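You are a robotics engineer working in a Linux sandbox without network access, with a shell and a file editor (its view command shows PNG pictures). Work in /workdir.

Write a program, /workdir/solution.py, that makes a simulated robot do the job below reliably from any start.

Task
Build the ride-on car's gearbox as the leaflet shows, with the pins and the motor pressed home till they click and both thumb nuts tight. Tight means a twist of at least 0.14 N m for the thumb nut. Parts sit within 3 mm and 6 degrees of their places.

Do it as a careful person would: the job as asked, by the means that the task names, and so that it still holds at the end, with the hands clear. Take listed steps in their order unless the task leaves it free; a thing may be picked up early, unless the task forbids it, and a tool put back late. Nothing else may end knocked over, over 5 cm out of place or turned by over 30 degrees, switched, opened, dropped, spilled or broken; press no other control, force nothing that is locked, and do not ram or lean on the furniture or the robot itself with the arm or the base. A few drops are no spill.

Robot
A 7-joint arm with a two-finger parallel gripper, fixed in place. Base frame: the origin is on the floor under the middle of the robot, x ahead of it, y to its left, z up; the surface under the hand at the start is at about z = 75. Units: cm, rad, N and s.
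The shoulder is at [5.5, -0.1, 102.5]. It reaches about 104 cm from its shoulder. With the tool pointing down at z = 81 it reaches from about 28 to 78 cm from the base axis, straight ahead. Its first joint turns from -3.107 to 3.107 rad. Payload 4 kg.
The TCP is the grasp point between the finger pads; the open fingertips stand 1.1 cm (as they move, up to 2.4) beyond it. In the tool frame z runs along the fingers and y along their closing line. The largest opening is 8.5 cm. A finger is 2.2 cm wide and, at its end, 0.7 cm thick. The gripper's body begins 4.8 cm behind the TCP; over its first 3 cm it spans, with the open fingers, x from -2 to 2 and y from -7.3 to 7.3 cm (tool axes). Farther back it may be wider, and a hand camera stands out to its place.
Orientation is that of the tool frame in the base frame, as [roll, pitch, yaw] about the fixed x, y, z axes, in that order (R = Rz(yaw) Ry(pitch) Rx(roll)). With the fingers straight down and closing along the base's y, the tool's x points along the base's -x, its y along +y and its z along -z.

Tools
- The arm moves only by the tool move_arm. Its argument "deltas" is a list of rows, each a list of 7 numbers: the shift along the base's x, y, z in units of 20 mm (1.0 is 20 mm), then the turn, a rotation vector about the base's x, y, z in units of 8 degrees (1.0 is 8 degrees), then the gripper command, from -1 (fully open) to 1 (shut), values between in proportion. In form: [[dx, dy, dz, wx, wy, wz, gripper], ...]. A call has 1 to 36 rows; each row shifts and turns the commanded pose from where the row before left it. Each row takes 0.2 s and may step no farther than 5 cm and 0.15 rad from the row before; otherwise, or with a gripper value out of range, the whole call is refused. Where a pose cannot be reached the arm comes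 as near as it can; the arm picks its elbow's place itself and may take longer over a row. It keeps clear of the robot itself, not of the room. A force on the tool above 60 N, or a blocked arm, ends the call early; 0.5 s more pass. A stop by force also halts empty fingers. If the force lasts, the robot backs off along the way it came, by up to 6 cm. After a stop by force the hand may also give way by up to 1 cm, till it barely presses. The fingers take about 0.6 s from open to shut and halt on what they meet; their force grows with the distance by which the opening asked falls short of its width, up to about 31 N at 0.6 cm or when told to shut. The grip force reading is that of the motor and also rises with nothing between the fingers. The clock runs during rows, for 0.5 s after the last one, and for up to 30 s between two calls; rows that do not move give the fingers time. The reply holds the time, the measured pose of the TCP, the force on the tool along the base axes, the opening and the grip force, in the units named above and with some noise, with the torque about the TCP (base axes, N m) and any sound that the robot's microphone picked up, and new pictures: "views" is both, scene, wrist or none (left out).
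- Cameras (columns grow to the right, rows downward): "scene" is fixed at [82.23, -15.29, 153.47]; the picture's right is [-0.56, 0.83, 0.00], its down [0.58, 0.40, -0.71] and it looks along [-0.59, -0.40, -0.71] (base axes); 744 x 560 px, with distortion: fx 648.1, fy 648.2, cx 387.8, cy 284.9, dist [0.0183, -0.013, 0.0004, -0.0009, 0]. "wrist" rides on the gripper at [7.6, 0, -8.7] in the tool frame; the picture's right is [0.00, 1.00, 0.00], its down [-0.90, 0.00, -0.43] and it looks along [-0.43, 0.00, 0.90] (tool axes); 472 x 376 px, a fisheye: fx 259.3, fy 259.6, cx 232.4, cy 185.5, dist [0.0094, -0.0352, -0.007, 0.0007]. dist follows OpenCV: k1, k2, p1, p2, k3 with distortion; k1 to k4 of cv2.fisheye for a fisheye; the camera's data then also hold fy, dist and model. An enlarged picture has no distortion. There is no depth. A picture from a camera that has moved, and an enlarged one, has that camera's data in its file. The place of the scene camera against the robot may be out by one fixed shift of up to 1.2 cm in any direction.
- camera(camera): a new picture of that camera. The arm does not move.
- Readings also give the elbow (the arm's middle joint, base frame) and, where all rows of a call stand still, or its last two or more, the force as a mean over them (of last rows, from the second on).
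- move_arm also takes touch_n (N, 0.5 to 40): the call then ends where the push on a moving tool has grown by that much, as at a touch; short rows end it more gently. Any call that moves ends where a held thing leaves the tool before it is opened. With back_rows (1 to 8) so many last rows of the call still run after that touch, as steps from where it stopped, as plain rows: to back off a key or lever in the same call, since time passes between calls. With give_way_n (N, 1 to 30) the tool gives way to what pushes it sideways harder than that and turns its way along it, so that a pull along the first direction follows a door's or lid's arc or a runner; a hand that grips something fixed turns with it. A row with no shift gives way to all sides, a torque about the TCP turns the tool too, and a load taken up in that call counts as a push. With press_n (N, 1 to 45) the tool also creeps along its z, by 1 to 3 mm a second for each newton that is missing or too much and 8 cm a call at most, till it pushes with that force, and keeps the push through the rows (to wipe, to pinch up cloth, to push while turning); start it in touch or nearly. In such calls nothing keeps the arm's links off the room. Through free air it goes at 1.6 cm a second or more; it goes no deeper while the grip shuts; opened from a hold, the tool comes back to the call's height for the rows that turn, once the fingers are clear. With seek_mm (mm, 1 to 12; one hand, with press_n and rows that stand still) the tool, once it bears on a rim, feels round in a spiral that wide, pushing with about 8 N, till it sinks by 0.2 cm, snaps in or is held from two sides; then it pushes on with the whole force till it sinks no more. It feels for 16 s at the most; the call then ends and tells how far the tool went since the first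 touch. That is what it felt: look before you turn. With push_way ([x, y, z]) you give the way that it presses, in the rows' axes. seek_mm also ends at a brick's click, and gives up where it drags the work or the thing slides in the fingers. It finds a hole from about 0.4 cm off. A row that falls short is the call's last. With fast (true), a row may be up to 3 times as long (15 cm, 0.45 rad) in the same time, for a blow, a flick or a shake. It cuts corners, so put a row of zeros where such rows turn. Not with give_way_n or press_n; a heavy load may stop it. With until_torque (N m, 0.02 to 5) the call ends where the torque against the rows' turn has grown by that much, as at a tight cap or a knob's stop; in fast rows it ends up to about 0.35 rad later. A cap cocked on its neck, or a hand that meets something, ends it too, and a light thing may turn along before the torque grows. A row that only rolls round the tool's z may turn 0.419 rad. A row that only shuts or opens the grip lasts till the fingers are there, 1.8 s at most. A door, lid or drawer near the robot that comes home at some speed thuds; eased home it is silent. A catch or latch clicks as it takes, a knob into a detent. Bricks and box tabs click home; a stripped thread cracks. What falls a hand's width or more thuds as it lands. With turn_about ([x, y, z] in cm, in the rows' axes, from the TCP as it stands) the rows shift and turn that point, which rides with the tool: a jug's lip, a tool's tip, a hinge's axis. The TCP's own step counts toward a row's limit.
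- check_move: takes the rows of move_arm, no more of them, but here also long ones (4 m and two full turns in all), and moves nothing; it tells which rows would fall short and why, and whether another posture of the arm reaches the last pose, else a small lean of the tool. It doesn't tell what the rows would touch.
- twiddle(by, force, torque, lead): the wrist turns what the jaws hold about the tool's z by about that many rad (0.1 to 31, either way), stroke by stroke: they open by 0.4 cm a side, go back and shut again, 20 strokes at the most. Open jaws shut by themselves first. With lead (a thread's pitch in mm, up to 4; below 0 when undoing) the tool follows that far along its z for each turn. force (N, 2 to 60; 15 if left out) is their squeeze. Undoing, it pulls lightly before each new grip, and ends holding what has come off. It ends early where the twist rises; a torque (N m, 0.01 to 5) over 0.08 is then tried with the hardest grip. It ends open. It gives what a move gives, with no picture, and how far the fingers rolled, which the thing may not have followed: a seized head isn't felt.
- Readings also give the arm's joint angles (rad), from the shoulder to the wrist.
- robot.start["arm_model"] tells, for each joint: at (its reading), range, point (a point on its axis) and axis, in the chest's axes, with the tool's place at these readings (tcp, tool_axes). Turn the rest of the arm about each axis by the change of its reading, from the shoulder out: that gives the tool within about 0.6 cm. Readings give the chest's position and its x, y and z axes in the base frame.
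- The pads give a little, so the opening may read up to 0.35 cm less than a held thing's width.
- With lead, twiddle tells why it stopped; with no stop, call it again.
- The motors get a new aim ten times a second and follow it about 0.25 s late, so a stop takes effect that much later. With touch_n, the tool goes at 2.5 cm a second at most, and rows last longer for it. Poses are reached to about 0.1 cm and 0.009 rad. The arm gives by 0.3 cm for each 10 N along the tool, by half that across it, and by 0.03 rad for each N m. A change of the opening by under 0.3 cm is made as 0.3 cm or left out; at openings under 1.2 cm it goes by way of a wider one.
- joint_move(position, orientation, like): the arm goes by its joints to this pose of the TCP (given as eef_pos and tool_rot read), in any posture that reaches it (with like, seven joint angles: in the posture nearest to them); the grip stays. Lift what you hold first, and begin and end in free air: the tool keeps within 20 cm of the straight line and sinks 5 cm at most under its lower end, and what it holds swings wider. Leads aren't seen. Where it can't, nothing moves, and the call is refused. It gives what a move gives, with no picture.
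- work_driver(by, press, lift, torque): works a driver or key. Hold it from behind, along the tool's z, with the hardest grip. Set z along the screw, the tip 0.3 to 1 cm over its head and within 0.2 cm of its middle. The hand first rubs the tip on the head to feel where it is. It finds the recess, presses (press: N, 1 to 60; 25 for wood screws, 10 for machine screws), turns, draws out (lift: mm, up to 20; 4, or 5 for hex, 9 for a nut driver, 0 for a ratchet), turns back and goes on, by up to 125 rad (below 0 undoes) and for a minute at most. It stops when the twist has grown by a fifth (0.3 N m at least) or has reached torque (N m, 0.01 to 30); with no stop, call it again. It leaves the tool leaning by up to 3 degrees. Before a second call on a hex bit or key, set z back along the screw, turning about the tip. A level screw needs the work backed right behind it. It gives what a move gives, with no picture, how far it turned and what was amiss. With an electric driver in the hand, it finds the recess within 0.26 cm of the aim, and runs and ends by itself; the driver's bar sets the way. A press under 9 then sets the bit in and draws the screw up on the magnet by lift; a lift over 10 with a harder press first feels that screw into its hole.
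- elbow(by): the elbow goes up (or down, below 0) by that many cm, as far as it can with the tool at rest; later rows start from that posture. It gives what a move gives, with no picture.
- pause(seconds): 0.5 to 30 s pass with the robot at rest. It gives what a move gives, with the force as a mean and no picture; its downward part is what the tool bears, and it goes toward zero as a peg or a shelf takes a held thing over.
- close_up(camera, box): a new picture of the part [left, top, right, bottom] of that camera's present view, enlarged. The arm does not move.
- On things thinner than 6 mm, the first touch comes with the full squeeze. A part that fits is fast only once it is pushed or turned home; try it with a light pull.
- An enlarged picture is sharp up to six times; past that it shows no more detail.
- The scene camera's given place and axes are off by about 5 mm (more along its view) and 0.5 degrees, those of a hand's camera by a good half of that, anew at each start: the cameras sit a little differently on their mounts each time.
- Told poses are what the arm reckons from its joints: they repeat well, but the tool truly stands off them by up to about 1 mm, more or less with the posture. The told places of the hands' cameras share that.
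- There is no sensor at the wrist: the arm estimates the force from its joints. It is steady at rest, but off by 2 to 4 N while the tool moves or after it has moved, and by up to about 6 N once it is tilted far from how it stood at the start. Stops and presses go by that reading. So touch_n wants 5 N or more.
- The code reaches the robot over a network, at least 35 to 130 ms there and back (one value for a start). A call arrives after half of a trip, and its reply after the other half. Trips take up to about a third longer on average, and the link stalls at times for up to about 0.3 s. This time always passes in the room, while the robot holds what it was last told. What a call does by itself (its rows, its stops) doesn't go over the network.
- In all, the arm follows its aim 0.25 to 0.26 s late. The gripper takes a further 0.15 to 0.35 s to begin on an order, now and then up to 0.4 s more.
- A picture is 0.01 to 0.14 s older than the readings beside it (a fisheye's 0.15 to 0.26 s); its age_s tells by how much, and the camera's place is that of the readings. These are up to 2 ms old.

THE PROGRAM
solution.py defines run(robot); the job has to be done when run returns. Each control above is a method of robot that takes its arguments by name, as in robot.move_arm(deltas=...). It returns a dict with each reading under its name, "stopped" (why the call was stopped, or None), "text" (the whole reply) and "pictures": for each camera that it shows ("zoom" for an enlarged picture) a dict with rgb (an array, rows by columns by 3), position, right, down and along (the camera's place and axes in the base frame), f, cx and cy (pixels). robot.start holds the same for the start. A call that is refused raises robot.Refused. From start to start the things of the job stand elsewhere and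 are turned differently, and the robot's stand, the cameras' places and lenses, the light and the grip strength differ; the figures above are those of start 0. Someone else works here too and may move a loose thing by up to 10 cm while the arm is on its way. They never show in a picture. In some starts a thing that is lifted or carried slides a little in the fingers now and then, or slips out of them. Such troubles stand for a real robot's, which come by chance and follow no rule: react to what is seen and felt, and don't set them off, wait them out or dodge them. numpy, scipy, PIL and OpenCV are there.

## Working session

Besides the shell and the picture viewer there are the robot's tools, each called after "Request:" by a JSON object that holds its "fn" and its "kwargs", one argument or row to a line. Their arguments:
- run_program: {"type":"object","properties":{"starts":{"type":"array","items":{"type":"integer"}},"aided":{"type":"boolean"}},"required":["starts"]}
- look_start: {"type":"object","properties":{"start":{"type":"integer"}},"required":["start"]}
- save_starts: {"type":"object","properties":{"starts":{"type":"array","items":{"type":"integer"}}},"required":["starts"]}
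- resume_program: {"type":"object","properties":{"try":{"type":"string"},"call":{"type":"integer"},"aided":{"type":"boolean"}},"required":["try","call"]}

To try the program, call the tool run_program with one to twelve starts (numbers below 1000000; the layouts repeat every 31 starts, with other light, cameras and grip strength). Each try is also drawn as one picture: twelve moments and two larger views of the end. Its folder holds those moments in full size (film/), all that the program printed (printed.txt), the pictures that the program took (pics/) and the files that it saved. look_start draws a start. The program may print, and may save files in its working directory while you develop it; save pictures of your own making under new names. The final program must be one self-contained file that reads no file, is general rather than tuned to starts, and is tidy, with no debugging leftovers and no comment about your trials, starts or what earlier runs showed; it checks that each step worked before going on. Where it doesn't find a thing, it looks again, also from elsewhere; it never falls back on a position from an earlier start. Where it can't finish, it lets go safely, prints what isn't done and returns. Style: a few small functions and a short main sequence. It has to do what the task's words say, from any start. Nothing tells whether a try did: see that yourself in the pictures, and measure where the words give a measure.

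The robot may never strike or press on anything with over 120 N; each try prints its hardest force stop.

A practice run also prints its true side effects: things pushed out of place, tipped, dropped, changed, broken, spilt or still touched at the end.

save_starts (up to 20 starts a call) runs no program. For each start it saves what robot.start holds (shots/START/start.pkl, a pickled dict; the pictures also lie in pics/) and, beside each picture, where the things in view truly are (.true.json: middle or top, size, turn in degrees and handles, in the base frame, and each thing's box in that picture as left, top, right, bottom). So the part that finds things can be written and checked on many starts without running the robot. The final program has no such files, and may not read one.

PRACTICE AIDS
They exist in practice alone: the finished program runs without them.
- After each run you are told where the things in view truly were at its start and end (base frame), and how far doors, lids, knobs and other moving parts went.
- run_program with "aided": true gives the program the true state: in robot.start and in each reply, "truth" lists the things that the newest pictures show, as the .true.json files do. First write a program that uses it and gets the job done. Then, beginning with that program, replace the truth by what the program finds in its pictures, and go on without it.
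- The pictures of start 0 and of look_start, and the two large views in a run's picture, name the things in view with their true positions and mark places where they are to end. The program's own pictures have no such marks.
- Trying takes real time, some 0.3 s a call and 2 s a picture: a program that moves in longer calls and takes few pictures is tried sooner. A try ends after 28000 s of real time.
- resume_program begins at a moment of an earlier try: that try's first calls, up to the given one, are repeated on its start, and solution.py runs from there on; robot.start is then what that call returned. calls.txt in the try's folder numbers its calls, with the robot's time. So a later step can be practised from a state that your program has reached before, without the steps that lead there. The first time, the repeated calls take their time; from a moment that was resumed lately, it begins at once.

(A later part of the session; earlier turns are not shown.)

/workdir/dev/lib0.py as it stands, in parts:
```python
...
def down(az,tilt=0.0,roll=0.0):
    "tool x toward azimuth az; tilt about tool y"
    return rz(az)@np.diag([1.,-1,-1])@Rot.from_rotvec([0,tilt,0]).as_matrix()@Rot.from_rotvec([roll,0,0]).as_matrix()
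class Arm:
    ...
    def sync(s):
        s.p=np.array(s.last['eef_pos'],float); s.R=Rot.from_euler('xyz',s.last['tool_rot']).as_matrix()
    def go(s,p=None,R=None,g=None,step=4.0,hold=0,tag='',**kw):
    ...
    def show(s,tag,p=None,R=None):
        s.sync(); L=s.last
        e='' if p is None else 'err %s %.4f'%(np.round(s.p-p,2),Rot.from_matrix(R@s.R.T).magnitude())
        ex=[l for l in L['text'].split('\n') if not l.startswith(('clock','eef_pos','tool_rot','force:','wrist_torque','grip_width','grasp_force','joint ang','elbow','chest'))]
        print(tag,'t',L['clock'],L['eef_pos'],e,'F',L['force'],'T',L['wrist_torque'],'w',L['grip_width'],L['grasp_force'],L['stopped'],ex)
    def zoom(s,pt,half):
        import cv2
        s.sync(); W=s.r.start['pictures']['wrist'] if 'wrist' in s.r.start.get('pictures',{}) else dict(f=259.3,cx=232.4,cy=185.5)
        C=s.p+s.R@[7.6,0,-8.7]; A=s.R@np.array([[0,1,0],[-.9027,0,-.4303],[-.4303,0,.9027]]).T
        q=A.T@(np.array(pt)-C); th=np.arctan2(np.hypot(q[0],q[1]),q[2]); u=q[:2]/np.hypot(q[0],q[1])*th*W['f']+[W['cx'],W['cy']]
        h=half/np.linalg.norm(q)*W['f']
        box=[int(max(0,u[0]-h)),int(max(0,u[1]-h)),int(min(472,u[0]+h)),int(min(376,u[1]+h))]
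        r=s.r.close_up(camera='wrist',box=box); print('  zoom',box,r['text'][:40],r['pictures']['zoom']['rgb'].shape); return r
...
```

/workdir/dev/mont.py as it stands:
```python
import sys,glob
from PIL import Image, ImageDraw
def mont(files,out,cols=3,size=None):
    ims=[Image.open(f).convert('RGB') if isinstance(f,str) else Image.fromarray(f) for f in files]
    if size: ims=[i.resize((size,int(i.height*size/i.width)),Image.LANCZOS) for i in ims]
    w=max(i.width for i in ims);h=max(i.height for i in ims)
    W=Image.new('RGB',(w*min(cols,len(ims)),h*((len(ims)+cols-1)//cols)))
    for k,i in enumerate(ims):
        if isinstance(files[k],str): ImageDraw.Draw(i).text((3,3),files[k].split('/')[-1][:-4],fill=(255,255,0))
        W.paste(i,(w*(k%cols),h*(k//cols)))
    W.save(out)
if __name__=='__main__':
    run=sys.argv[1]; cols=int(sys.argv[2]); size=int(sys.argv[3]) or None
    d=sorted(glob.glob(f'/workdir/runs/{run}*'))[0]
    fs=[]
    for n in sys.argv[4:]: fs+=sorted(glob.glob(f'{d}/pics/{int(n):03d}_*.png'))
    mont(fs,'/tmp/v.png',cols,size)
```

View /tmp/v.png

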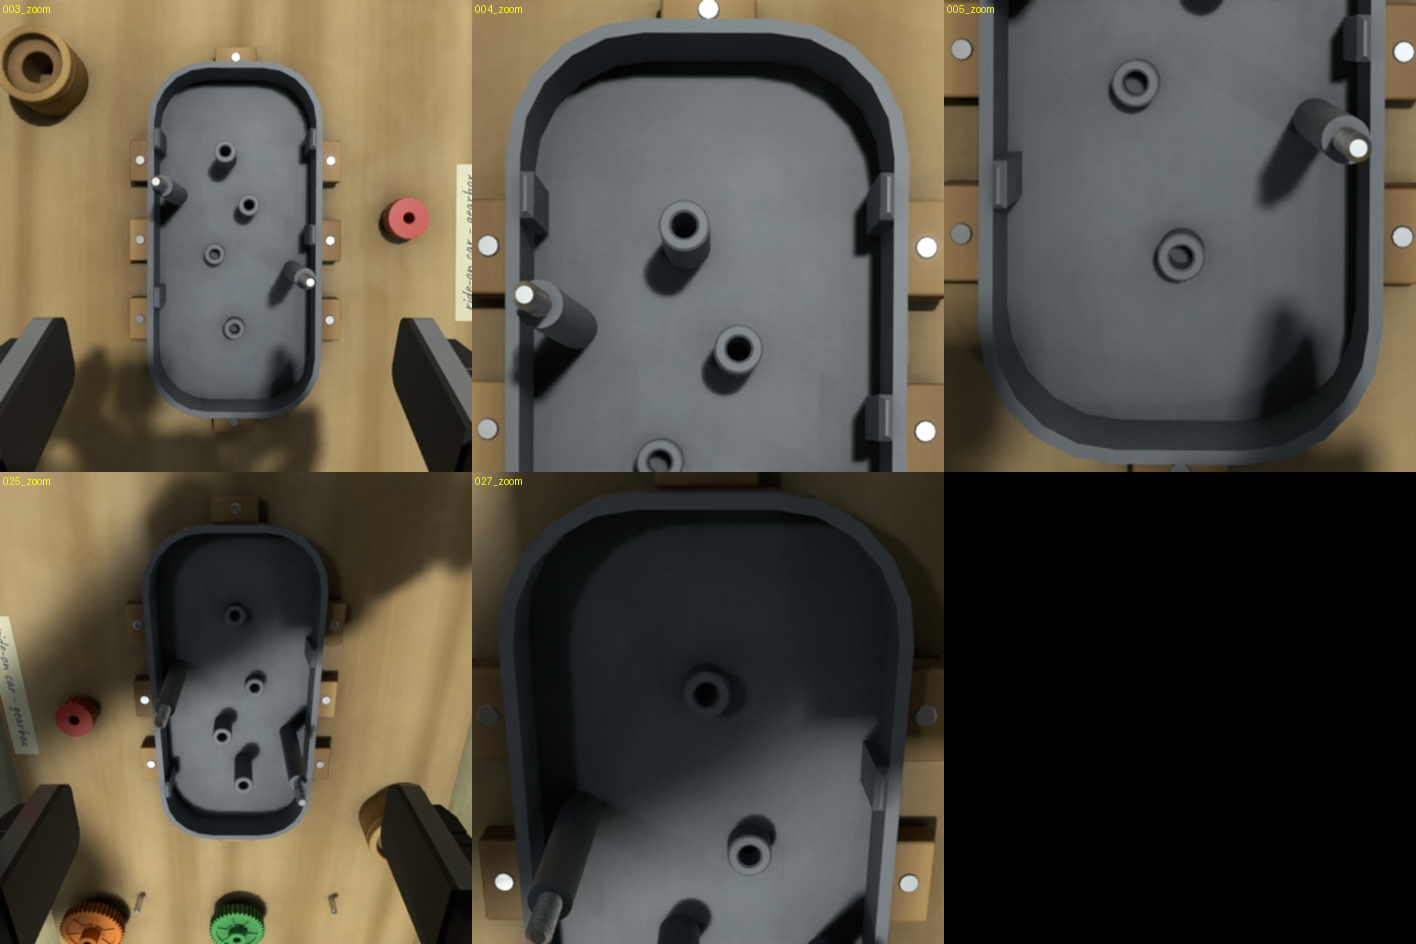

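```bash
cd /workdir/dev; cat >> lib0.py <<'E'
def wrap(a): return (a+np.pi)%(2*np.pi)-np.pi
S=np.array([6.,0,102.5])
def azim(p): return np.arctan2(p[1]-S[1],p[0]-S[0])
def split(p,R):
    z=R[:,2]; ax=np.cross([0,0,-1.],z); n=np.linalg.norm(ax)
    sw=ax/n*np.arctan2(n,-z[2]) if n>1e-9 else np.zeros(3)
    x=Rot.from_rotvec(-sw).as_matrix()@R[:,0]
    return sw,wrap(np.arctan2(x[1],x[0])-azim(p))
def travel(s,p,R,tag='',hold=1,**kw):
    s.sync(); p=np.array(p,float)
    s0,t0=split(s.p,s.R); s1,t1=split(p,R); a0=azim(s.p); a1=a0+wrap(azim(p)-a0)
    n=int(max(1,np.ceil(np.linalg.norm(p-s.p)/4),np.ceil((abs(t1+a1-t0-a0)+np.linalg.norm(s1-s0))/0.14)))
    rows=[];P,Q=s.p,s.R;p0=s.p
    for i in range(1,n+1):
        u=i/n; P1=p0+(p-p0)*u; Q1=Rot.from_rotvec(s0+(s1-s0)*u).as_matrix()@down(a0+t0+(a1+t1-a0-t0)*u)
        rows.append([*(P1-P)/2,*Rot.from_matrix(Q1@Q.T).as_rotvec()/np.radians(8),s.g]);P,Q=P1,Q1
    rows+=[[0]*6+[s.g]]*hold
    for i in range(0,len(rows),36): s.last=s.r.move_arm(deltas=[list(map(float,x)) for x in rows[i:i+36]],**kw)
    s.show(tag,p,R)
Arm.travel=travel
def look(s,pt,az,tilt,dist,halves):
    R=down(az,tilt); a=R@[-.4303,0,.9027]; C=np.array(pt)-a*dist
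    s.travel(C-R@[7.6,0,-8.7],R,tag='look')
    for h in halves: s.zoom(pt,h)
Arm.look=look
def szoom(s,pt,half):
    W=s.scene; q=np.array([W['right'],W['down'],W['along']])@(np.array(pt)-W['position']); u=q[:2]/q[2]*W['f']+[W['cx'],W['cy']]; h=half/q[2]*W['f']
    try: return s.r.close_up(camera='scene',box=[int(max(0,u[0]-h)),int(max(0,u[1]-h)),int(min(744,u[0]+h)),int(min(560,u[1]+h))])
    except s.r.Refused as e: print(e)
Arm.szoom=szoom
def truth(r,name): return [t for t in r['truth'] if name in t['name']]
E
cat > e2.py <<'E'
def run(robot):
    a=Arm(robot); t0=time.time(); a.scene=robot.start['pictures']['scene']; print('T0',t0)
    T=robot.start
    nuts=truth(T,'nut')
    if abs(T['eef_pos'][0]-42.89)<.1:
        todo=[(truth(T,n)[0],h) for n,h in (('motor',4.2),('orange',3),('output',4.2),('green',2.8),('blue',3.2))]+[(min(nuts,key=lambda t:t['centre'][0]),2),(truth(T,'cover')[0],11),(truth(T,'pin')[1],7)]
    else:
        todo=[(t,2 if 'nut' in t['name'] else 4.2) for t in nuts+truth(T,'motor') if t['tilt']>5]
    for t,h in todo:
        c=np.array(t['centre']); b=azim(c); print(t['name'],c,t['tilt'],t['yaw'])
        a.szoom(c,max(h,5))
        d=21 if h<5 else 25
        a.look(c,b+2.7,0.44 if np.hypot(*(c-S)[:2])<68 else 0,d+2,[h])
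        a.look(c,b+2.7,-0.55,d,[h])
        a.look(c,b+1.9,-0.15,d,[h])
        a.go(a.p+[0,0,6])
    print(time.time()-t0)
E
cat lib0.py e2.py > ../solution.py
```

```text
(no output)
```

Request:
{"fn": "run_program", "kwargs": {
  "starts": [14,8,13,19],
  "aided": true
}}

```text
start 14: the program ran to its end; ended at 91 s after 64 calls; force stops 0; side effects: none; picture: runs/006_start14/film.png
truly, at the start (base frame, cm): output gear middle [4.0, -57.6, 77.4], turned 93.0 degrees; blue gear middle [33.4, -34.9, 77.7], turned 148.0 degrees; orange gear middle [-0.3, -43.3, 77.7], turned 63.0 degrees; green gear middle [17.0, -57.4, 77.6], turned -75.0 degrees; gearbox cover middle [47.2, -59.3, 78.8], turned -9.0 degrees; steel pin middle [58.2, -39.3, 79.0], turned 180.0 degrees; steel pin middle [54.8, -39.3, 79.0], turned 180.0 degrees; steel pin middle [51.4, -39.3, 79.0], turned 180.0 degrees; steel pin middle [48.0, -39.3, 79.0], turned 180.0 degrees; thumb nut middle [63.8, -43.4, 77.0], turned -102.0 degrees; thumb nut middle [34.6, -54.0, 77.0], turned -15.0 degrees; drive motor middle [11.4, -37.9, 79.7], turned 108.0 degrees; gearbox case middle [31.9, -45.5, 79.9], turned 180.0 degrees; gearbox job board middle [32.0, -45.5, 77.1], turned 180.0 degrees
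truly, at the end (base frame, cm): output gear middle [4.0, -57.6, 77.4], turned 93.0 degrees; blue gear middle [33.4, -34.9, 77.7], turned 148.0 degrees; orange gear middle [-0.3, -43.3, 77.7], turned 63.0 degrees; green gear middle [17.0, -57.4, 77.6], turned -75.0 degrees; gearbox cover middle [47.2, -59.3, 78.8], turned -9.0 degrees; steel pin middle [58.2, -39.3, 79.0], turned 180.0 degrees; steel pin middle [54.8, -39.3, 79.0], turned 180.0 degrees; steel pin middle [51.4, -39.3, 79.0], turned 180.0 degrees; steel pin middle [48.0, -39.3, 79.0], turned 180.0 degrees; thumb nut middle [63.8, -43.4, 77.0], turned -102.0 degrees; thumb nut middle [34.6, -54.0, 77.0], turned -15.0 degrees; drive motor middle [11.4, -37.9, 79.7], turned 108.0 degrees; gearbox case middle [31.9, -45.5, 79.9], turned 180.0 degrees; gearbox job board middle [32.0, -45.5, 77.1], turned 180.0 degrees; screwdriver middle [56.3, -64.3, 75.8], turned -160.0 degrees; duster middle [78.0, -64.0, 75.3], its own corners [[84.5, -55.4, 75.1], [83.9, -55.4, 75.3], [84.0, -55.9, 75.4], [84.3, -56.2, 75.6]], 27% lying open
truly, parts that move: test button slides from 0 (shut) to 3 (open) mm: -0 at the start, -0 to -0 on the way, -0 at the end; tester spring slides from 0 (shut) to 3 (open) mm: -0 at the start, -0 to -0 on the way, -0 at the end
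.91] err [0.01 0.03 0.01] 0.0010 F [1.4, 1.0, -2.8] T [-0.24, 0.2, 0.01] w 8.51 0.1 None ["joints allow a turn about the tool's z of: [5.411, -1.571]"]
gearbox cover [ 47.2 -59.3  78.8] 0 -9.0
look t 74.1 [46.58, -55.35, 94.43] err [ 0.04 -0.01 -0.04] 0.0035 F [-0.1, 2.4, -1.3] T [-0.33, 0.03, -0.04] w 8.51 0.0 None ["joints allow a turn about the tool's z of: [5.76, -0.349]"]
  zoom [126, 79, 338, 291] 1.97 times; it has an f, cx and cy of it (472, 472, 3)
look t 76.5 [45.59, -49.54, 89.13] err [ 0.03 -0.04  0.16] 0.0038 F [0.8, 2.1, -2.0] T [-0.6, -0.04, 0.06] w 8.51 0.1 None ["joints allow a turn about the tool's z of: [6.283, -1.396]"]
  zoom [117, 69, 345, 297] 1.79 times; it has an f, cx and cy of it (472, 472, 3)
look t 79.5 [50.23, -55.17, 91.95] err [-0.05 -0.05 -0.09] 0.0041 F [0.1, 0.9, -1.7] T [-0.26, 0.12, 0.04] w 8.51 0.1 None ["joints allow a turn about the tool's z of: [4.887, -1.222]"]
  zoom [117, 71, 347, 300] 1.77 times; it has an f, cx and cy of it (472, 472, 3)
 t 81.4 [50.21, -54.93, 96.05] err [-0.02  0.24 -1.9 ] 0.0102 F [0.8, 2.6, -1.4] T [-0.33, 0.08, 0.1] w 8.51 0.0 None ['out of reach, approached as far as the arm can: row 2 (row 2: joint 4 at its end (1 is at the shoulder); short by 1.9 cm and 0.0 rad)', "joints allow a turn about the tool's z of: [4.887, -1.222]"]
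steel pin [ 54.8 -39.3  79. ] 0 180.0
look t 82.7 [50.3, -54.36, 95.89] err [ -5.83 -12.32   1.  ] 1.1753 F [1.2, 1.7, -0.1] T [-0.22, 0.01, 0.16] w 8.51 0.0 None ['out of reach, approached as far as the arm can: row 1 (row 1: joint 4 at its end (1 is at the shoulder); short by 0.5 cm and 0.052 rad)', "joints allow a turn about the tool's z of: [4.887, -1.047]"]
  zoom [111, 0, 253, 41] 2.45 times; it has an f, cx and cy of it (472, 472, 3)
look t 86.5 [50.46, -30.28, 89.25] err [-0.01  0.07  0.08] 0.0044 F [-0.3, 0.8, -2.3] T [-0.45, -0.3, 0.1] w 8.51 0.0 None ["joints allow a turn about the tool's z of: [6.283, -1.571]"]
  zoom [159, 113, 304, 258] 3.09 times; it has an f, cx and cy of it (472, 472, 3)
look t 89.3 [56.55, -34.42, 92.2] err [-0.03 -0.   -0.04] 0.0019 F [0.6, 3.5, -1.1] T [-0.48, 0.04, -0.05] w 8.51 0.0 None ["joints allow a turn about the tool's z of: [5.411, -1.571]"]
  zoom [159, 113, 305, 258] 3.07 times; it has an f, cx and cy of it (472, 472, 3)
 t 90.5 [56.56, -34.47, 98.18] err [ 0.01 -0.05 -0.02] 0.0020 F [0.0, 1.3, -3.4] T [-0.49, 0.05, 0.06] w 8.51 0.1 None ["joints allow a turn about the tool's z of: [5.236, -1.571]"]
153.27485489845276

start 8: the program ran to its end; ended at 10 s after 8 calls; force stops 0; side effects: none; picture: runs/006_start8/film.png
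truly, at the start (base frame, cm): output gear middle [41.1, -43.3, 77.2], turned 133.0 degrees; blue gear middle [53.3, -2.8, 76.5], turned 130.0 degrees; orange gear middle [49.6, -13.3, 77.7], turned 13.0 degrees; green gear middle [28.6, -32.3, 76.3], turned 118.0 degrees; gearbox cover middle [86.9, 0.8, 78.8], turned 117.0 degrees; steel pin middle [76.0, 6.3, 79.0], turned -135.0 degrees; steel pin middle [73.6, 3.9, 79.0], turned -135.0 degrees; steel pin middle [71.2, 1.5, 79.0], turned -135.0 degrees; steel pin middle [68.8, -0.9, 79.0], turned -135.0 degrees; thumb nut middle [54.1, -25.7, 77.0], turned -176.0 degrees; thumb nut middle [80.8, -22.0, 75.6], turned -44.0 degrees; drive motor middle [40.5, -21.6, 79.7], turned -57.0 degrees; gearbox case middle [61.8, -16.7, 79.9], turned -135.0 degrees; gearbox job board middle [61.9, -16.6, 77.1], turned -135.0 degrees
truly, at the end (base frame, cm): output gear middle [41.1, -43.3, 77.2], turned 133.0 degrees; blue gear middle [53.3, -2.8, 76.5], turned 130.0 degrees; orange gear middle [49.6, -13.3, 77.7], turned 13.0 degrees; green gear middle [28.6, -32.3, 76.3], turned 118.0 degrees; gearbox cover middle [86.9, 0.8, 78.8], turned 117.0 degrees; steel pin middle [76.0, 6.3, 79.0], turned -135.0 degrees; steel pin middle [73.6, 3.9, 79.0], turned -135.0 degrees; steel pin middle [71.2, 1.5, 79.0], turned -135.0 degrees; steel pin middle [68.8, -0.9, 79.0], turned -135.0 degrees; thumb nut middle [54.1, -25.7, 77.0], turned -176.0 degrees; thumb nut middle [80.8, -22.0, 75.6], turned -44.0 degrees; drive motor middle [40.5, -21.6, 79.7], turned -57.0 degrees; test button middle [86.3, -26.9, 77.0], slid to -0.0 (shut 0.0, open 0.3); battery tester middle [89.1, -29.7, 76.5], turned -135.0 degrees; screwdriver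 middle [92.3, -12.6, 75.8], turned -115.0 degrees; gearbox case middle [61.8, -16.7, 79.9], turned -135.0 degrees
truly, parts that move: test button slides from 0 (shut) to 3 (open) mm: -0 at the start, -0 to -0 on the way, -0 at the end
T0 1798069446.513581
thumb nut [ 80.8 -22.   75.6] 180 -44.0
look t 3.4 [74.91, -17.74, 90.26] err [-4.17  2.73  2.6 ] 0.0941 F [-1.0, 0.5, 1.2] T [-0.26, -0.03, -0.11] w 8.53 0.1 None ['out of reach, approached as far as the arm can: row 11 (row 11: joint 4 at its end (1 is at the shoulder); short by 1.8 cm and 0.035 rad)', "joints allow a turn about the tool's z of: [5.76, -0.349]"]
  zoom [213, 198, 251, 235] 6.79 times; it has an f, cx and cy of it (472, 472, 3)
look t 5.8 [75.86, -17.74, 83.72] err [-0.02 -0.12  0.13] 0.0071 F [-2.3, -2.0, 0.6] T [0.41, -0.2, 0.16] w 8.53 0.1 None ["joints allow a turn about the tool's z of: [6.283, -1.222]"]
  zoom [209, 158, 258, 207] 6.79 times; it has an f, cx and cy of it (472, 472, 3)
look t 8.5 [79.64, -18.81, 85.15] err [-1.03  0.24 -0.38] 0.1502 F [-0.8, -1.0, 1.4] T [0.16, -0.17, 0.04] w 8.53 0.1 None ['out of reach, approached as far as the arm can: row 8 (row 8: joint 4 at its end (1 is at the shoulder); short by 0.5 cm and 0.052 rad)', "joints allow a turn about the tool's z of: [4.887, -1.047]"]
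  zoom [208, 161, 258, 211] 6.79 times; it has an f, cx and cy of it (472, 472, 3)
 t 9.6 [79.47, -18.83, 87.16] err [-0.17 -0.02 -3.99] 0.0092 F [1.3, 0.6, -0.1] T [-0.13, 0.23, 0.03] w 8.53 0.1 None ['out of reach, approached as far as the arm can: row 1 (row 1: joint 4 at its end (1 is at the shoulder); short by 1.1 cm and 0.0 rad)', "joints allow a turn about the tool's z of: [4.887, -1.047]"]
17.703318119049072

start 13: the program ran to its end; ended at 11 s after 8 calls; force stops 0; side effects: none; picture: runs/006_start13/film.png
truly, at the start (base frame, cm): output gear middle [46.2, -52.7, 77.4], turned 64.0 degrees; blue gear middle [73.4, -27.0, 77.7], turned -97.0 degrees; orange gear middle [52.8, -33.7, 77.7], turned 35.0 degrees; green gear middle [37.3, -43.8, 77.6], turned -63.0 degrees; gearbox cover middle [87.5, -5.6, 78.8], turned -47.0 degrees; steel pin middle [76.0, -0.8, 79.0], turned -135.0 degrees; steel pin middle [73.6, -3.2, 79.0], turned -135.0 degrees; steel pin middle [71.2, -5.6, 79.0], turned -135.0 degrees; steel pin middle [68.8, -8.0, 79.0], turned -135.0 degrees; thumb nut middle [44.2, -19.5, 76.1], turned 42.0 degrees; thumb nut middle [46.9, -28.4, 77.0], turned 23.0 degrees; drive motor middle [54.6, -17.5, 79.7], turned 66.0 degrees; gearbox case middle [61.8, -23.8, 79.9], turned -135.0 degrees; gearbox job board middle [61.9, -23.7, 77.1], turned -135.0 degrees
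truly, at the end (base frame, cm): output gear middle [46.2, -52.7, 77.4], turned 64.0 degrees; blue gear middle [73.4, -27.0, 77.7], turned -97.0 degrees; orange gear middle [52.8, -33.7, 77.7], turned 35.0 degrees; green gear middle [37.3, -43.8, 77.6], turned -63.0 degrees; gearbox cover middle [87.5, -5.6, 78.8], turned -47.0 degrees; steel pin middle [73.6, -3.2, 79.0], turned -135.0 degrees; steel pin middle [71.2, -5.6, 79.0], turned -135.0 degrees; steel pin middle [68.8, -8.0, 79.0], turned -135.0 degrees; thumb nut middle [44.2, -19.5, 76.1], turned 42.0 degrees; thumb nut middle [46.9, -28.4, 77.0], turned 23.0 degrees; drive motor middle [54.6, -17.5, 79.7], turned 66.0 degrees; gearbox case middle [61.8, -23.8, 79.9], turned -135.0 degrees; gearbox job board middle [61.9, -23.7, 77.1], turned -135.0 degrees; toy gearbox leaflet middle [65.8, -56.1, 88.3], turned -134.0 degrees
truly, parts that move: test button slides from 0 (shut) to 3 (open) mm: -0 at the start, -0 to -0 on the way, -0 at the end
T0 1798069442.2545376
thumb nut [ 44.2 -19.5  76.1] 90 42.0
look t 2.8 [46.05, -21.92, 87.96] err [-0.02  0.   -0.03] 0.0018 F [0.3, -1.4, 1.5] T [-0.01, 0.06, -0.14] w 8.53 0.0 None ["joints allow a turn about the tool's z of: [6.283, -1.047]"]
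  zoom [210, 163, 255, 208] 6.79 times; it has an f, cx and cy of it (472, 472, 3)
look t 6.7 [40.18, -14.21, 84.16] err [0.   0.08 0.07] 0.0031 F [0.0, -0.6, 0.8] T [0.17, 0.03, -0.06] w 8.53 0.1 None ["joints allow a turn about the tool's z of: [3.665, -3.665]"]
  zoom [207, 160, 256, 209] 6.79 times; it has an f, cx and cy of it (472, 472, 3)
look t 9.9 [44.62, -16.62, 86.04] err [-0.   -0.04  0.01] 0.0073 F [-0.8, -1.1, 2.1] T [0.16, -0.08, -0.2] w 8.53 0.0 None ["joints allow a turn about the tool's z of: [5.934, -2.269]"]
  zoom [207, 161, 257, 210] 6.79 times; it has an f, cx and cy of it (472, 472, 3)
 t 11.0 [44.61, -16.67, 92.08] err [-0.01 -0.05  0.04] 0.0022 F [-0.3, 0.2, 1.8] T [-0.01, -0.02, 0.02] w 8.53 0.2 None ["joints allow a turn about the tool's z of: [5.934, -2.443]"]
17.924028635025024

start 19: the program ran to its end; ended at 15 s after 9 calls; force stops 0; side effects: none; picture: runs/006_start19/film.png
truly, at the start (base frame, cm): output gear middle [48.0, -33.3, 77.4], turned 37.0 degrees; blue gear middle [32.9, -40.7, 77.7], turned 53.0 degrees; orange gear middle [27.9, -35.5, 77.7], turned -81.0 degrees; green gear middle [40.8, -44.8, 77.6], turned -137.0 degrees; gearbox cover middle [80.5, -3.8, 78.8], turned 37.0 degrees; steel pin middle [72.5, 2.8, 79.0], turned -135.0 degrees; steel pin middle [70.1, 0.4, 79.0], turned -135.0 degrees; steel pin middle [67.7, -2.0, 79.0], turned -135.0 degrees; steel pin middle [65.3, -4.4, 79.0], turned -135.0 degrees; thumb nut middle [42.1, -19.3, 77.0], turned 49.0 degrees; thumb nut middle [67.9, -9.6, 77.0], turned 53.0 degrees; drive motor middle [65.0, -38.0, 77.9], turned -60.0 degrees; gearbox case middle [58.3, -20.2, 79.9], turned -135.0 degrees; gearbox job board middle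 [58.3, -20.1, 77.1], turned -135.0 degrees
truly, at the end (base frame, cm): output gear middle [48.0, -33.3, 77.4], turned 37.0 degrees; blue gear middle [32.9, -40.7, 77.7], turned 53.0 degrees; orange gear middle [27.9, -35.5, 77.7], turned -81.0 degrees; green gear middle [40.8, -44.8, 77.6], turned -137.0 degrees; gearbox cover middle [80.5, -3.8, 78.8], turned 37.0 degrees; steel pin middle [72.5, 2.8, 79.0], turned -135.0 degrees; steel pin middle [70.1, 0.4, 79.0], turned -135.0 degrees; steel pin middle [67.7, -2.0, 79.0], turned -135.0 degrees; steel pin middle [65.3, -4.4, 79.0], turned -135.0 degrees; thumb nut middle [42.1, -19.3, 77.0], turned 49.0 degrees; thumb nut middle [67.9, -9.6, 77.0], turned 53.0 degrees; drive motor middle [65.0, -38.0, 77.9], turned -60.0 degrees; toy gearbox leaflet middle [65.8, -51.7, 88.3], turned -135.0 degrees; gearbox case middle [58.3, -20.2, 79.9], turned -135.0 degrees; test button middle [82.7, -30.4, 77.0], slid to -0.0 (shut 0.0, open 0.3); gearbox job board middle [58.3, -20.1, 77.1], turned -135.0 degrees
truly, parts that move: test button slides from 0 (shut) to 3 (open) mm: -0 at the start, -0 to -0 on the way, -0 at the end
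T0 1798069445.9810562
drive motor [ 65.  -38.   77.9] 38 -60.0
look t 9.1 [63.76, -36.19, 89.77] err [-0.03 -0.14 -0.19] 0.0031 F [-0.1, 0.1, 2.2] T [-0.12, -0.12, -0.12] w 8.53 0.0 None ["joints allow a turn about the tool's z of: [5.76, -0.524]"]
  zoom [185, 137, 281, 233] 4.80 times; it has an f, cx and cy of it (472, 472, 3)
look t 11.1 [61.55, -32.44, 85.93] err [ 0.03 -0.03  0.04] 0.0054 F [2.1, 0.2, 0.8] T [0.17, -0.06, -0.31] w 8.53 0.1 None ["joints allow a turn about the tool's z of: [6.283, -1.396]"]
  zoom [180, 133, 283, 237] 4.42 times; it has an f, cx and cy of it (472, 472, 3)
look t 14.0 [65.68, -35.08, 87.76] err [-0.03  0.05 -0.07] 0.0072 F [-1.0, 0.1, 1.1] T [0.01, -0.12, -0.04] w 8.53 0.0 None ["joints allow a turn about the tool's z of: [5.061, -1.396]"]
  zoom [180, 133, 284, 237] 4.42 times; it has an f, cx and cy of it (472, 472, 3)
 t 15.1 [65.7, -35.08, 93.76] err [0.02 0.   0.  ] 0.0025 F [1.0, 0.3, 1.0] T [-0.07, 0.18, -0.09] w 8.53 0.1 None ["joints allow a turn about the tool's z of: [4.887, -1.396]"]
23.51117205619812
```

```bash
cd /workdir; for d in runs/00[6-9]*; do echo $d; grep -E '^(T0|[0-9])' $d/printed.txt; ls $d/pics | grep zoom.png | cut -c1-3 | tr '\n' ' '; done
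```

```text
runs/006_start13
T0 1798069442.2545376
17.924028635025024
001 003 006 008 runs/006_start14
T0 1798069444.4844124
153.27485489845276
001 004 007 009 011 014 016 019 021 023 026 029 031 033 036 038 040 043 045 048 050 052 055 057 059 062 064 067 069 071 074 076 runs/006_start19
T0 1798069445.9810562
23.51117205619812
001 005 007 010 runs/006_start8
T0 1798069446.513581
17.703318119049072
001 003 006 008 
```

```bash
cd /workdir; python3 dev/mont.py 006_start14 4 380 4 14 23 33 7 16 26 36 43 45 52 55 62 64 67 74
```

```text
(no output)
```

View /tmp/v.png

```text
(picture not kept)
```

```bash
cd /workdir; python3 - <<'E'
import sys; sys.path.insert(0,'dev')
from mont import mont
f=lambda s,n:f'runs/006_start{s}/pics/{n:03d}_zoom.png'
mont([f(8,3),f(8,6),f(13,3),f(13,6),f(19,1),f(19,5),f(19,7),f(19,10)],'/tmp/v2.png',4,380)
E
```

```text
(no output)
```

View /tmp/v2.png

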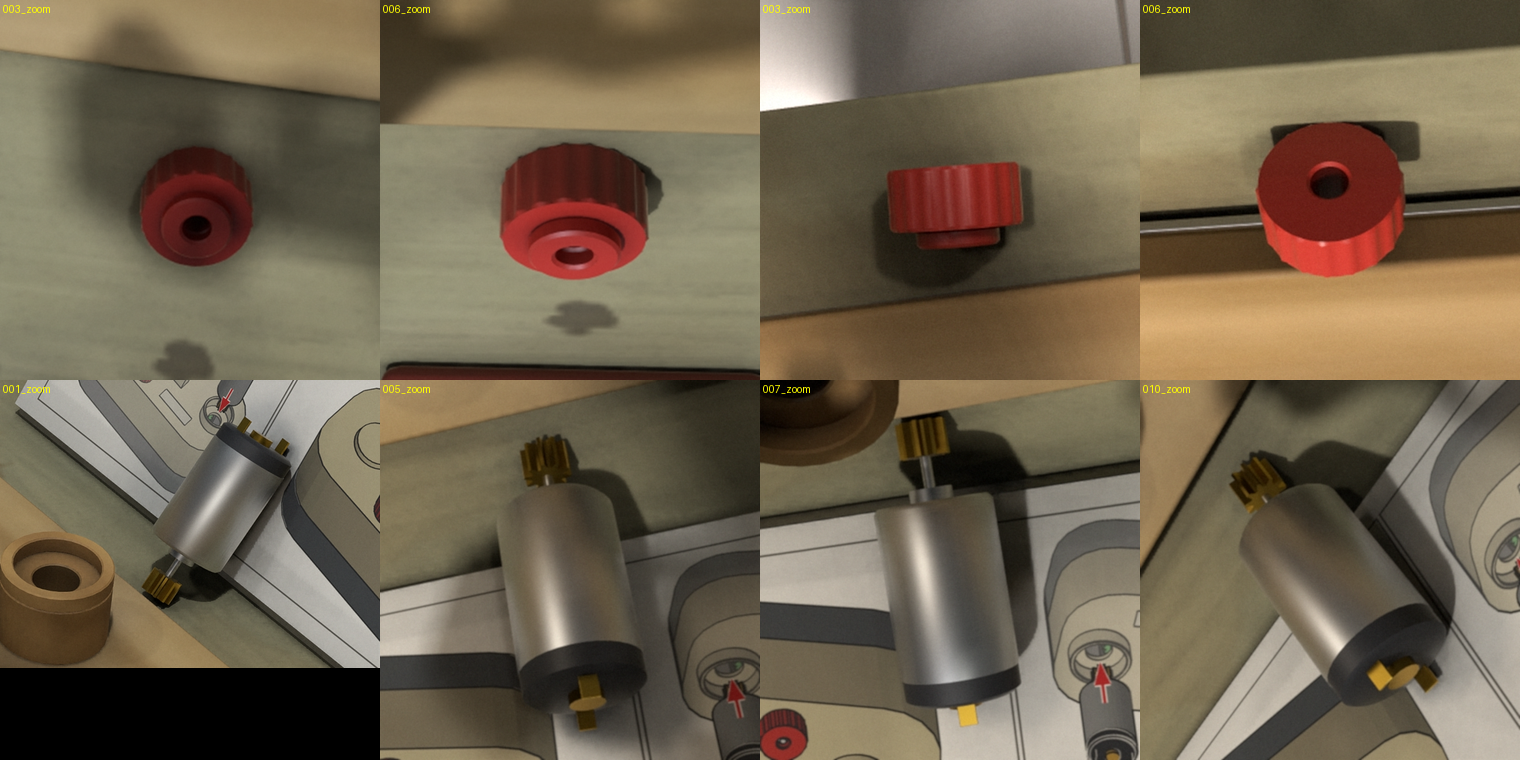

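```bash
cd /workdir
cd dev; cat > geo.py <<'E'
import numpy as np, cv2, json, glob
from scipy.spatial.transform import Rotation as Rot
from scipy.optimize import least_squares
from PIL import Image
def pose(R=np.eye(3),p=(0,0,0)):
    T=np.eye(4);T[:3,:3]=R;T[:3,3]=p;return T
def twist(v): return pose(Rot.from_rotvec(v[3:6]).as_matrix(),v[:3])
def app(T,P): return P@T[:3,:3].T+T[:3,3]
inv=np.linalg.inv
class View:
    def __init__(s,fn):
        j=json.load(open(fn[:-4]+'.json')); s.fn=fn
        s.rgb=np.array(Image.open(fn).convert('RGB'))
        s.told=pose(Rot.from_matrix(np.c_[j['right'],j['down'],j['along']]).as_matrix(),j['position']); s.f=j['f']; s.c=np.array([j['cx'],j['cy']])
        s.im=cv2.GaussianBlur(np.log(s.rgb.astype(np.float32)+20),(0,0),1.0)
    def proj(s,P,cam):
        q=app(inv(cam),P); return q[:,:2]/q[:,2:]*s.f+s.c
    def ray(s,u,cam):
        d=cam[:3,:3]@np.r_[(np.array(u)-s.c)/s.f,1]; return cam[:3,3],d/np.linalg.norm(d)
def load(run,nums): return [View(glob.glob(f'/workdir/runs/{run}*/pics/{n:03d}_zoom.png')[0]) for n in nums]
def tri(rays):
    A=sum(np.eye(3)-np.outer(d,d) for o,d in rays); b=sum((np.eye(3)-np.outer(d,d))@o for o,d in rays); return np.linalg.solve(A,b)
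def search(v,u,n,L):
    k=np.arange(-L-1,L+1.01,0.5); t=np.c_[-n[:,1],n[:,0]]
    prof=0
    for a in (-1.5,0,1.5):
        xy=(u[:,None]+k[None,:,None]*n[:,None]+a*t[:,None]).astype(np.float32)
        prof=prof+cv2.remap(v.im,xy[...,0],xy[...,1],cv2.INTER_CUBIC,borderMode=cv2.BORDER_REPLICATE)/3
    g=np.linalg.norm(prof[:,2:]-prof[:,:-2],axis=2); k=k[1:-1]
    pk=(g[:,1:-1]>=g[:,2:])&(g[:,1:-1]>g[:,:-2]); sc=np.where(pk,np.sqrt(g[:,1:-1])*np.exp(-.5*(k[1:-1]/L)**2),0)
    i=sc.argmax(1)+1; r=np.arange(len(u)); a,b,c=g[r,i-1],g[r,i],g[r,i+1]
    off=k[i]+0.25*(a-c)/np.minimum(a-2*b+c,-1e-9)
    ok=(sc.max(1)>0)&(b>0.015)&(u.min(1)>2)&(u[:,0]<v.rgb.shape[1]-3)&(u[:,1]<v.rgb.shape[0]-3)
    return off,ok,b
def ring(cx,cy,ax,ay,r,z,n=48):
    a=(np.arange(n)+.5)*2*np.pi/n; c,s=np.cos(a),np.sin(a)
    P=np.c_[cx+ax*np.sign(c)+r*c,cy+ay*np.sign(s)+r*s,0*a+z]; T=np.c_[-s,c,0*a]
    if r==0: P=P[:0];T=T[:0]
    l=np.linspace(-.9,.9,16);o=np.ones(16)
    for sg in(-1,1):
        if ax or ay:
          if ax: P=np.r_[P,np.c_[cx+ax*l,(cy+sg*(ay+r))*o,z*o]];T=np.r_[T,np.c_[o,0*o,0*o]]
          if ay: P=np.r_[P,np.c_[(cx+sg*(ax+r))*o,cy+ay*l,z*o]];T=np.r_[T,np.c_[0*o,o,0*o]]
    return P,T
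def sides(cx,cy,r,z0,z1,eye,n=12):
    d=eye[:2]-[cx,cy]; b=np.arctan2(d[1],d[0]); h=np.arccos(min(1,r/np.hypot(*d))); z=z0+(z1-z0)*np.linspace(.1,.9,n)
    P=np.concatenate([np.c_[cx+r*np.cos(b+s*h)+0*z,cy+r*np.sin(b+s*h)+0*z,z] for s in(-1,1)]); return P,np.tile([0,0,1.],(len(P),1))
def sdf(solids,P):
    out=np.full(P.shape[:-1],1e9)
    for cx,cy,ax,ay,r,z0,z1 in solids:
        qx,qy=abs(P[...,0]-cx)-ax,abs(P[...,1]-cy)-ay
        d=np.hypot(np.maximum(qx,0),np.maximum(qy,0))+np.minimum(np.maximum(qx,qy),0)-r
        out=np.minimum(out,np.maximum(d,np.maximum(z0-P[...,2],P[...,2]-z1)))
    return out
def visible(solids,P,eye):
    d=eye-P; d/=np.linalg.norm(d,axis=1,keepdims=True)
    return sdf(solids,P[:,None]+d[:,None]*np.geomspace(.08,10,40)[None,:,None]).min(1)>-0.012
def solve(model,x0,free,views,Ls=(8,5,3,2,2),prior=None,draw=None):
    "model(x,i,view)->(cam,T,fn(eye)->(curves,solids))"
    x=dict(x0)
    def pts(x,i,v):
        cam,T,fn=model(x,i,v); eye=app(inv(T),cam[:3,3]); cur,sol=fn(eye)
        return cam,T,np.concatenate([c[0] for c in cur]),np.concatenate([c[1] for c in cur]),sol,eye
    for L in Ls:
        obs=[]
        for i,v in enumerate(views):
            cam,T,P,Tn,sol,eye=pts(x,i,v); u=v.proj(app(T,P),cam); t=v.proj(app(T,P+.01*Tn),cam)-u; t/=np.linalg.norm(t,axis=1,keepdims=True)+1e-12; n=np.c_[t[:,1],-t[:,0]]
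            off,ok,g=search(v,u,n,L); vis=visible(sol,P,eye); ok&=vis; obs.append((ok,(u+off[:,None]*n)[ok],n[ok],u[vis]))
        def res(y):
            xx={**x,**dict(zip(free,y))}; r=[]
            for i,v in enumerate(views):
                cam,T,P,*_=pts(xx,i,v); ok,tg,n,_=obs[i]; r.append(((v.proj(app(T,P[ok]),cam)-tg)*n).sum(1))
            r.append([(xx[k]-x0[k])*(prior or {}).get(k,.3) for k in free])
            return np.concatenate(r)
        o=least_squares(res,[x[k] for k in free],loss='cauchy',f_scale=L/4,max_nfev=8,x_scale='jac'); x.update(zip(free,o.x))
    print('median',np.median(abs(o.fun)),len(o.fun)); print({k:round(float(x[k]),3 if not k[0]=='r' else 4) for k in free})
    if draw:
        ims=[]
        for v,ob in zip(views,obs):
            im=v.rgb.copy()
            for p in ob[3]: cv2.circle(im,tuple(np.round(p*16).astype(int)),10,(255,0,255),-1,cv2.LINE_AA,4)
            ims.append(im)
        from mont import mont; mont([ims[i] for i in draw],'/tmp/v.png',3)
    return x
E
cat > g_case.py <<'E'
from geo import *
V=load('005',[3,4,5,8,9,10,12,13,14,17,18,19,21,22,23,25,26,27,30,31,32,35,36,37])
T0=pose(Rot.from_rotvec([0,0,np.pi]).as_matrix(),[31.9,-55.5,76.4])
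a,b=V[0],V[15]; x={}
for n,ua,ub in (('b0',(233,328),(235,143)),('b1',(214,254),(255,212)),('b2',(248,205),(222,264)),('b3',(225,151),(243,313)),('s0',(310,282),(162,250)),('s1',(155,182),(302,330))):
    p=app(inv(T0),tri([a.ray(ua,a.told),b.ray(ub,b.told)])); print(n,p); x.update({n+'x':p[0],n+'y':p[1],n+'z':p[2]})
x.update(bo=.52,bi=.29,so=.2,po=.5,pz=5.7,ax=6,ay=1.4,cr=3,wz=2.2,wt=.3,X=31.9,Y=-55.5,Z=76.4,rY=np.pi,**{k:0. for k in 'hx hy hz rx ry rz'.split()})
def model(x,i,v):
    cam=v.told@twist([x[k] for k in 'hx hy hz rx ry rz'.split()]); T=twist([x['X'],x['Y'],x['Z'],0,0,x['rY']])
    def fn(eye):
        c=[];s=[]
        for n in ('b0','b1','b2','b3'):
            X,Y,Z=x[n+'x'],x[n+'y'],x[n+'z']; c+=[ring(X,Y,0,0,x['bo'],Z,24),ring(X,Y,0,0,x['bi'],Z,16)]; s.append((X,Y,0,0,x['bo'],0,Z))
        for n in ('s0','s1'):
            X,Y,Z=x[n+'x'],x[n+'y'],x[n+'z']; c+=[ring(X,Y,0,0,x['so'],Z,12),ring(X,Y,0,0,x['po'],x['pz'],16),sides(X,Y,x['po'],2,x['pz'],eye)]; s+=[(X,Y,0,0,x['po'],0,x['pz']),(X,Y,0,0,.25,0,Z-.05)]
        c+=[ring(0,0,x['ax'],x['ay'],x['cr'],x['wz']),ring(0,0,x['ax'],x['ay'],x['cr']-x['wt'],x['wz'])]
        return c,s
    return cam,T,fn
fr=[k for k in x if k!='Z']
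x['s0z']=x['s1z']=7.1
x=solve(model,x,fr,V[::3],Ls=(8,6,4),prior=dict(s0z=30,s1z=30))
x=solve(model,x,fr,V,Ls=(8,5,3,2),draw=[0,1,2,15,16,17],prior=dict(s0z=3,s1z=3))
E
time python3 g_case.py
```

```text
b0 [-4.68538361  0.01932     1.52628128]
b1 [-0.86808655  1.07536429  1.21165289]
b2 [ 1.6242914  -0.67496011  2.50861712]
b3 [4.12084819 0.46226221 3.4666646 ]
s0 [-1.69381178 -2.98303941  7.32591977]
s1 [2.18401909 3.03237824 7.47722876]
median 0.432938720084988 3877
{'b0x': -5.208, 'b0y': -0.015, 'b0z': 0.828, 'b1x': -0.819, 'b1y': 1.167, 'b1z': 0.834, 'b2x': 2.01, 'b2y': -0.803, 'b2z': 1.875, 'b3x': 4.83, 'b3y': 0.511, 'b3z': 2.93, 's0x': -1.766, 's0y': -3.441, 's0z': 7.465, 's1x': 2.667, 's1y': 3.437, 's1z': 7.461, 'bo': 0.275, 'bi': 0.275, 'so': 0.184, 'po': 0.512, 'pz': 5.783, 'ax': 6.564, 'ay': 1.468, 'cr': 3.061, 'wz': 1.983, 'wt': 0.0, 'X': 31.875, 'Y': -55.516, 'rY': 3.144, 'hx': 0.344, 'hy': -0.226, 'hz': -2.495, 'rx': -0.0029, 'ry': -0.0094, 'rz': -0.0019}
median 0.5349425644561542 7974
{'b0x': -4.575, 'b0y': -0.004, 'b0z': 1.118, 'b1x': -0.713, 'b1y': 1.03, 'b1z': 1.11, 'b2x': 1.77, 'b2y': -0.694, 'b2z': 2.069, 'b3x': 4.25, 'b3y': 0.457, 'b3z': 2.967, 's0x': -1.566, 's0y': -3.029, 's0z': 6.943, 's1x': 2.351, 's1y': 3.022, 's1z': 6.988, 'bo': 0.255, 'bi': 0.256, 'so': 0.154, 'po': 0.454, 'pz': 5.462, 'ax': 5.784, 'ay': 1.314, 'cr': 2.677, 'wz': 2.137, 'wt': -0.0, 'X': 31.863, 'Y': -55.5, 'rY': 3.1404, 'hx': 0.287, 'hy': -0.208, 'hz': 0.51, 'rx': -0.0047, 'ry': -0.0091, 'rz': 0.0018}
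real	0m35.717s
user	0m39.650s
sys	0m0.367s
```

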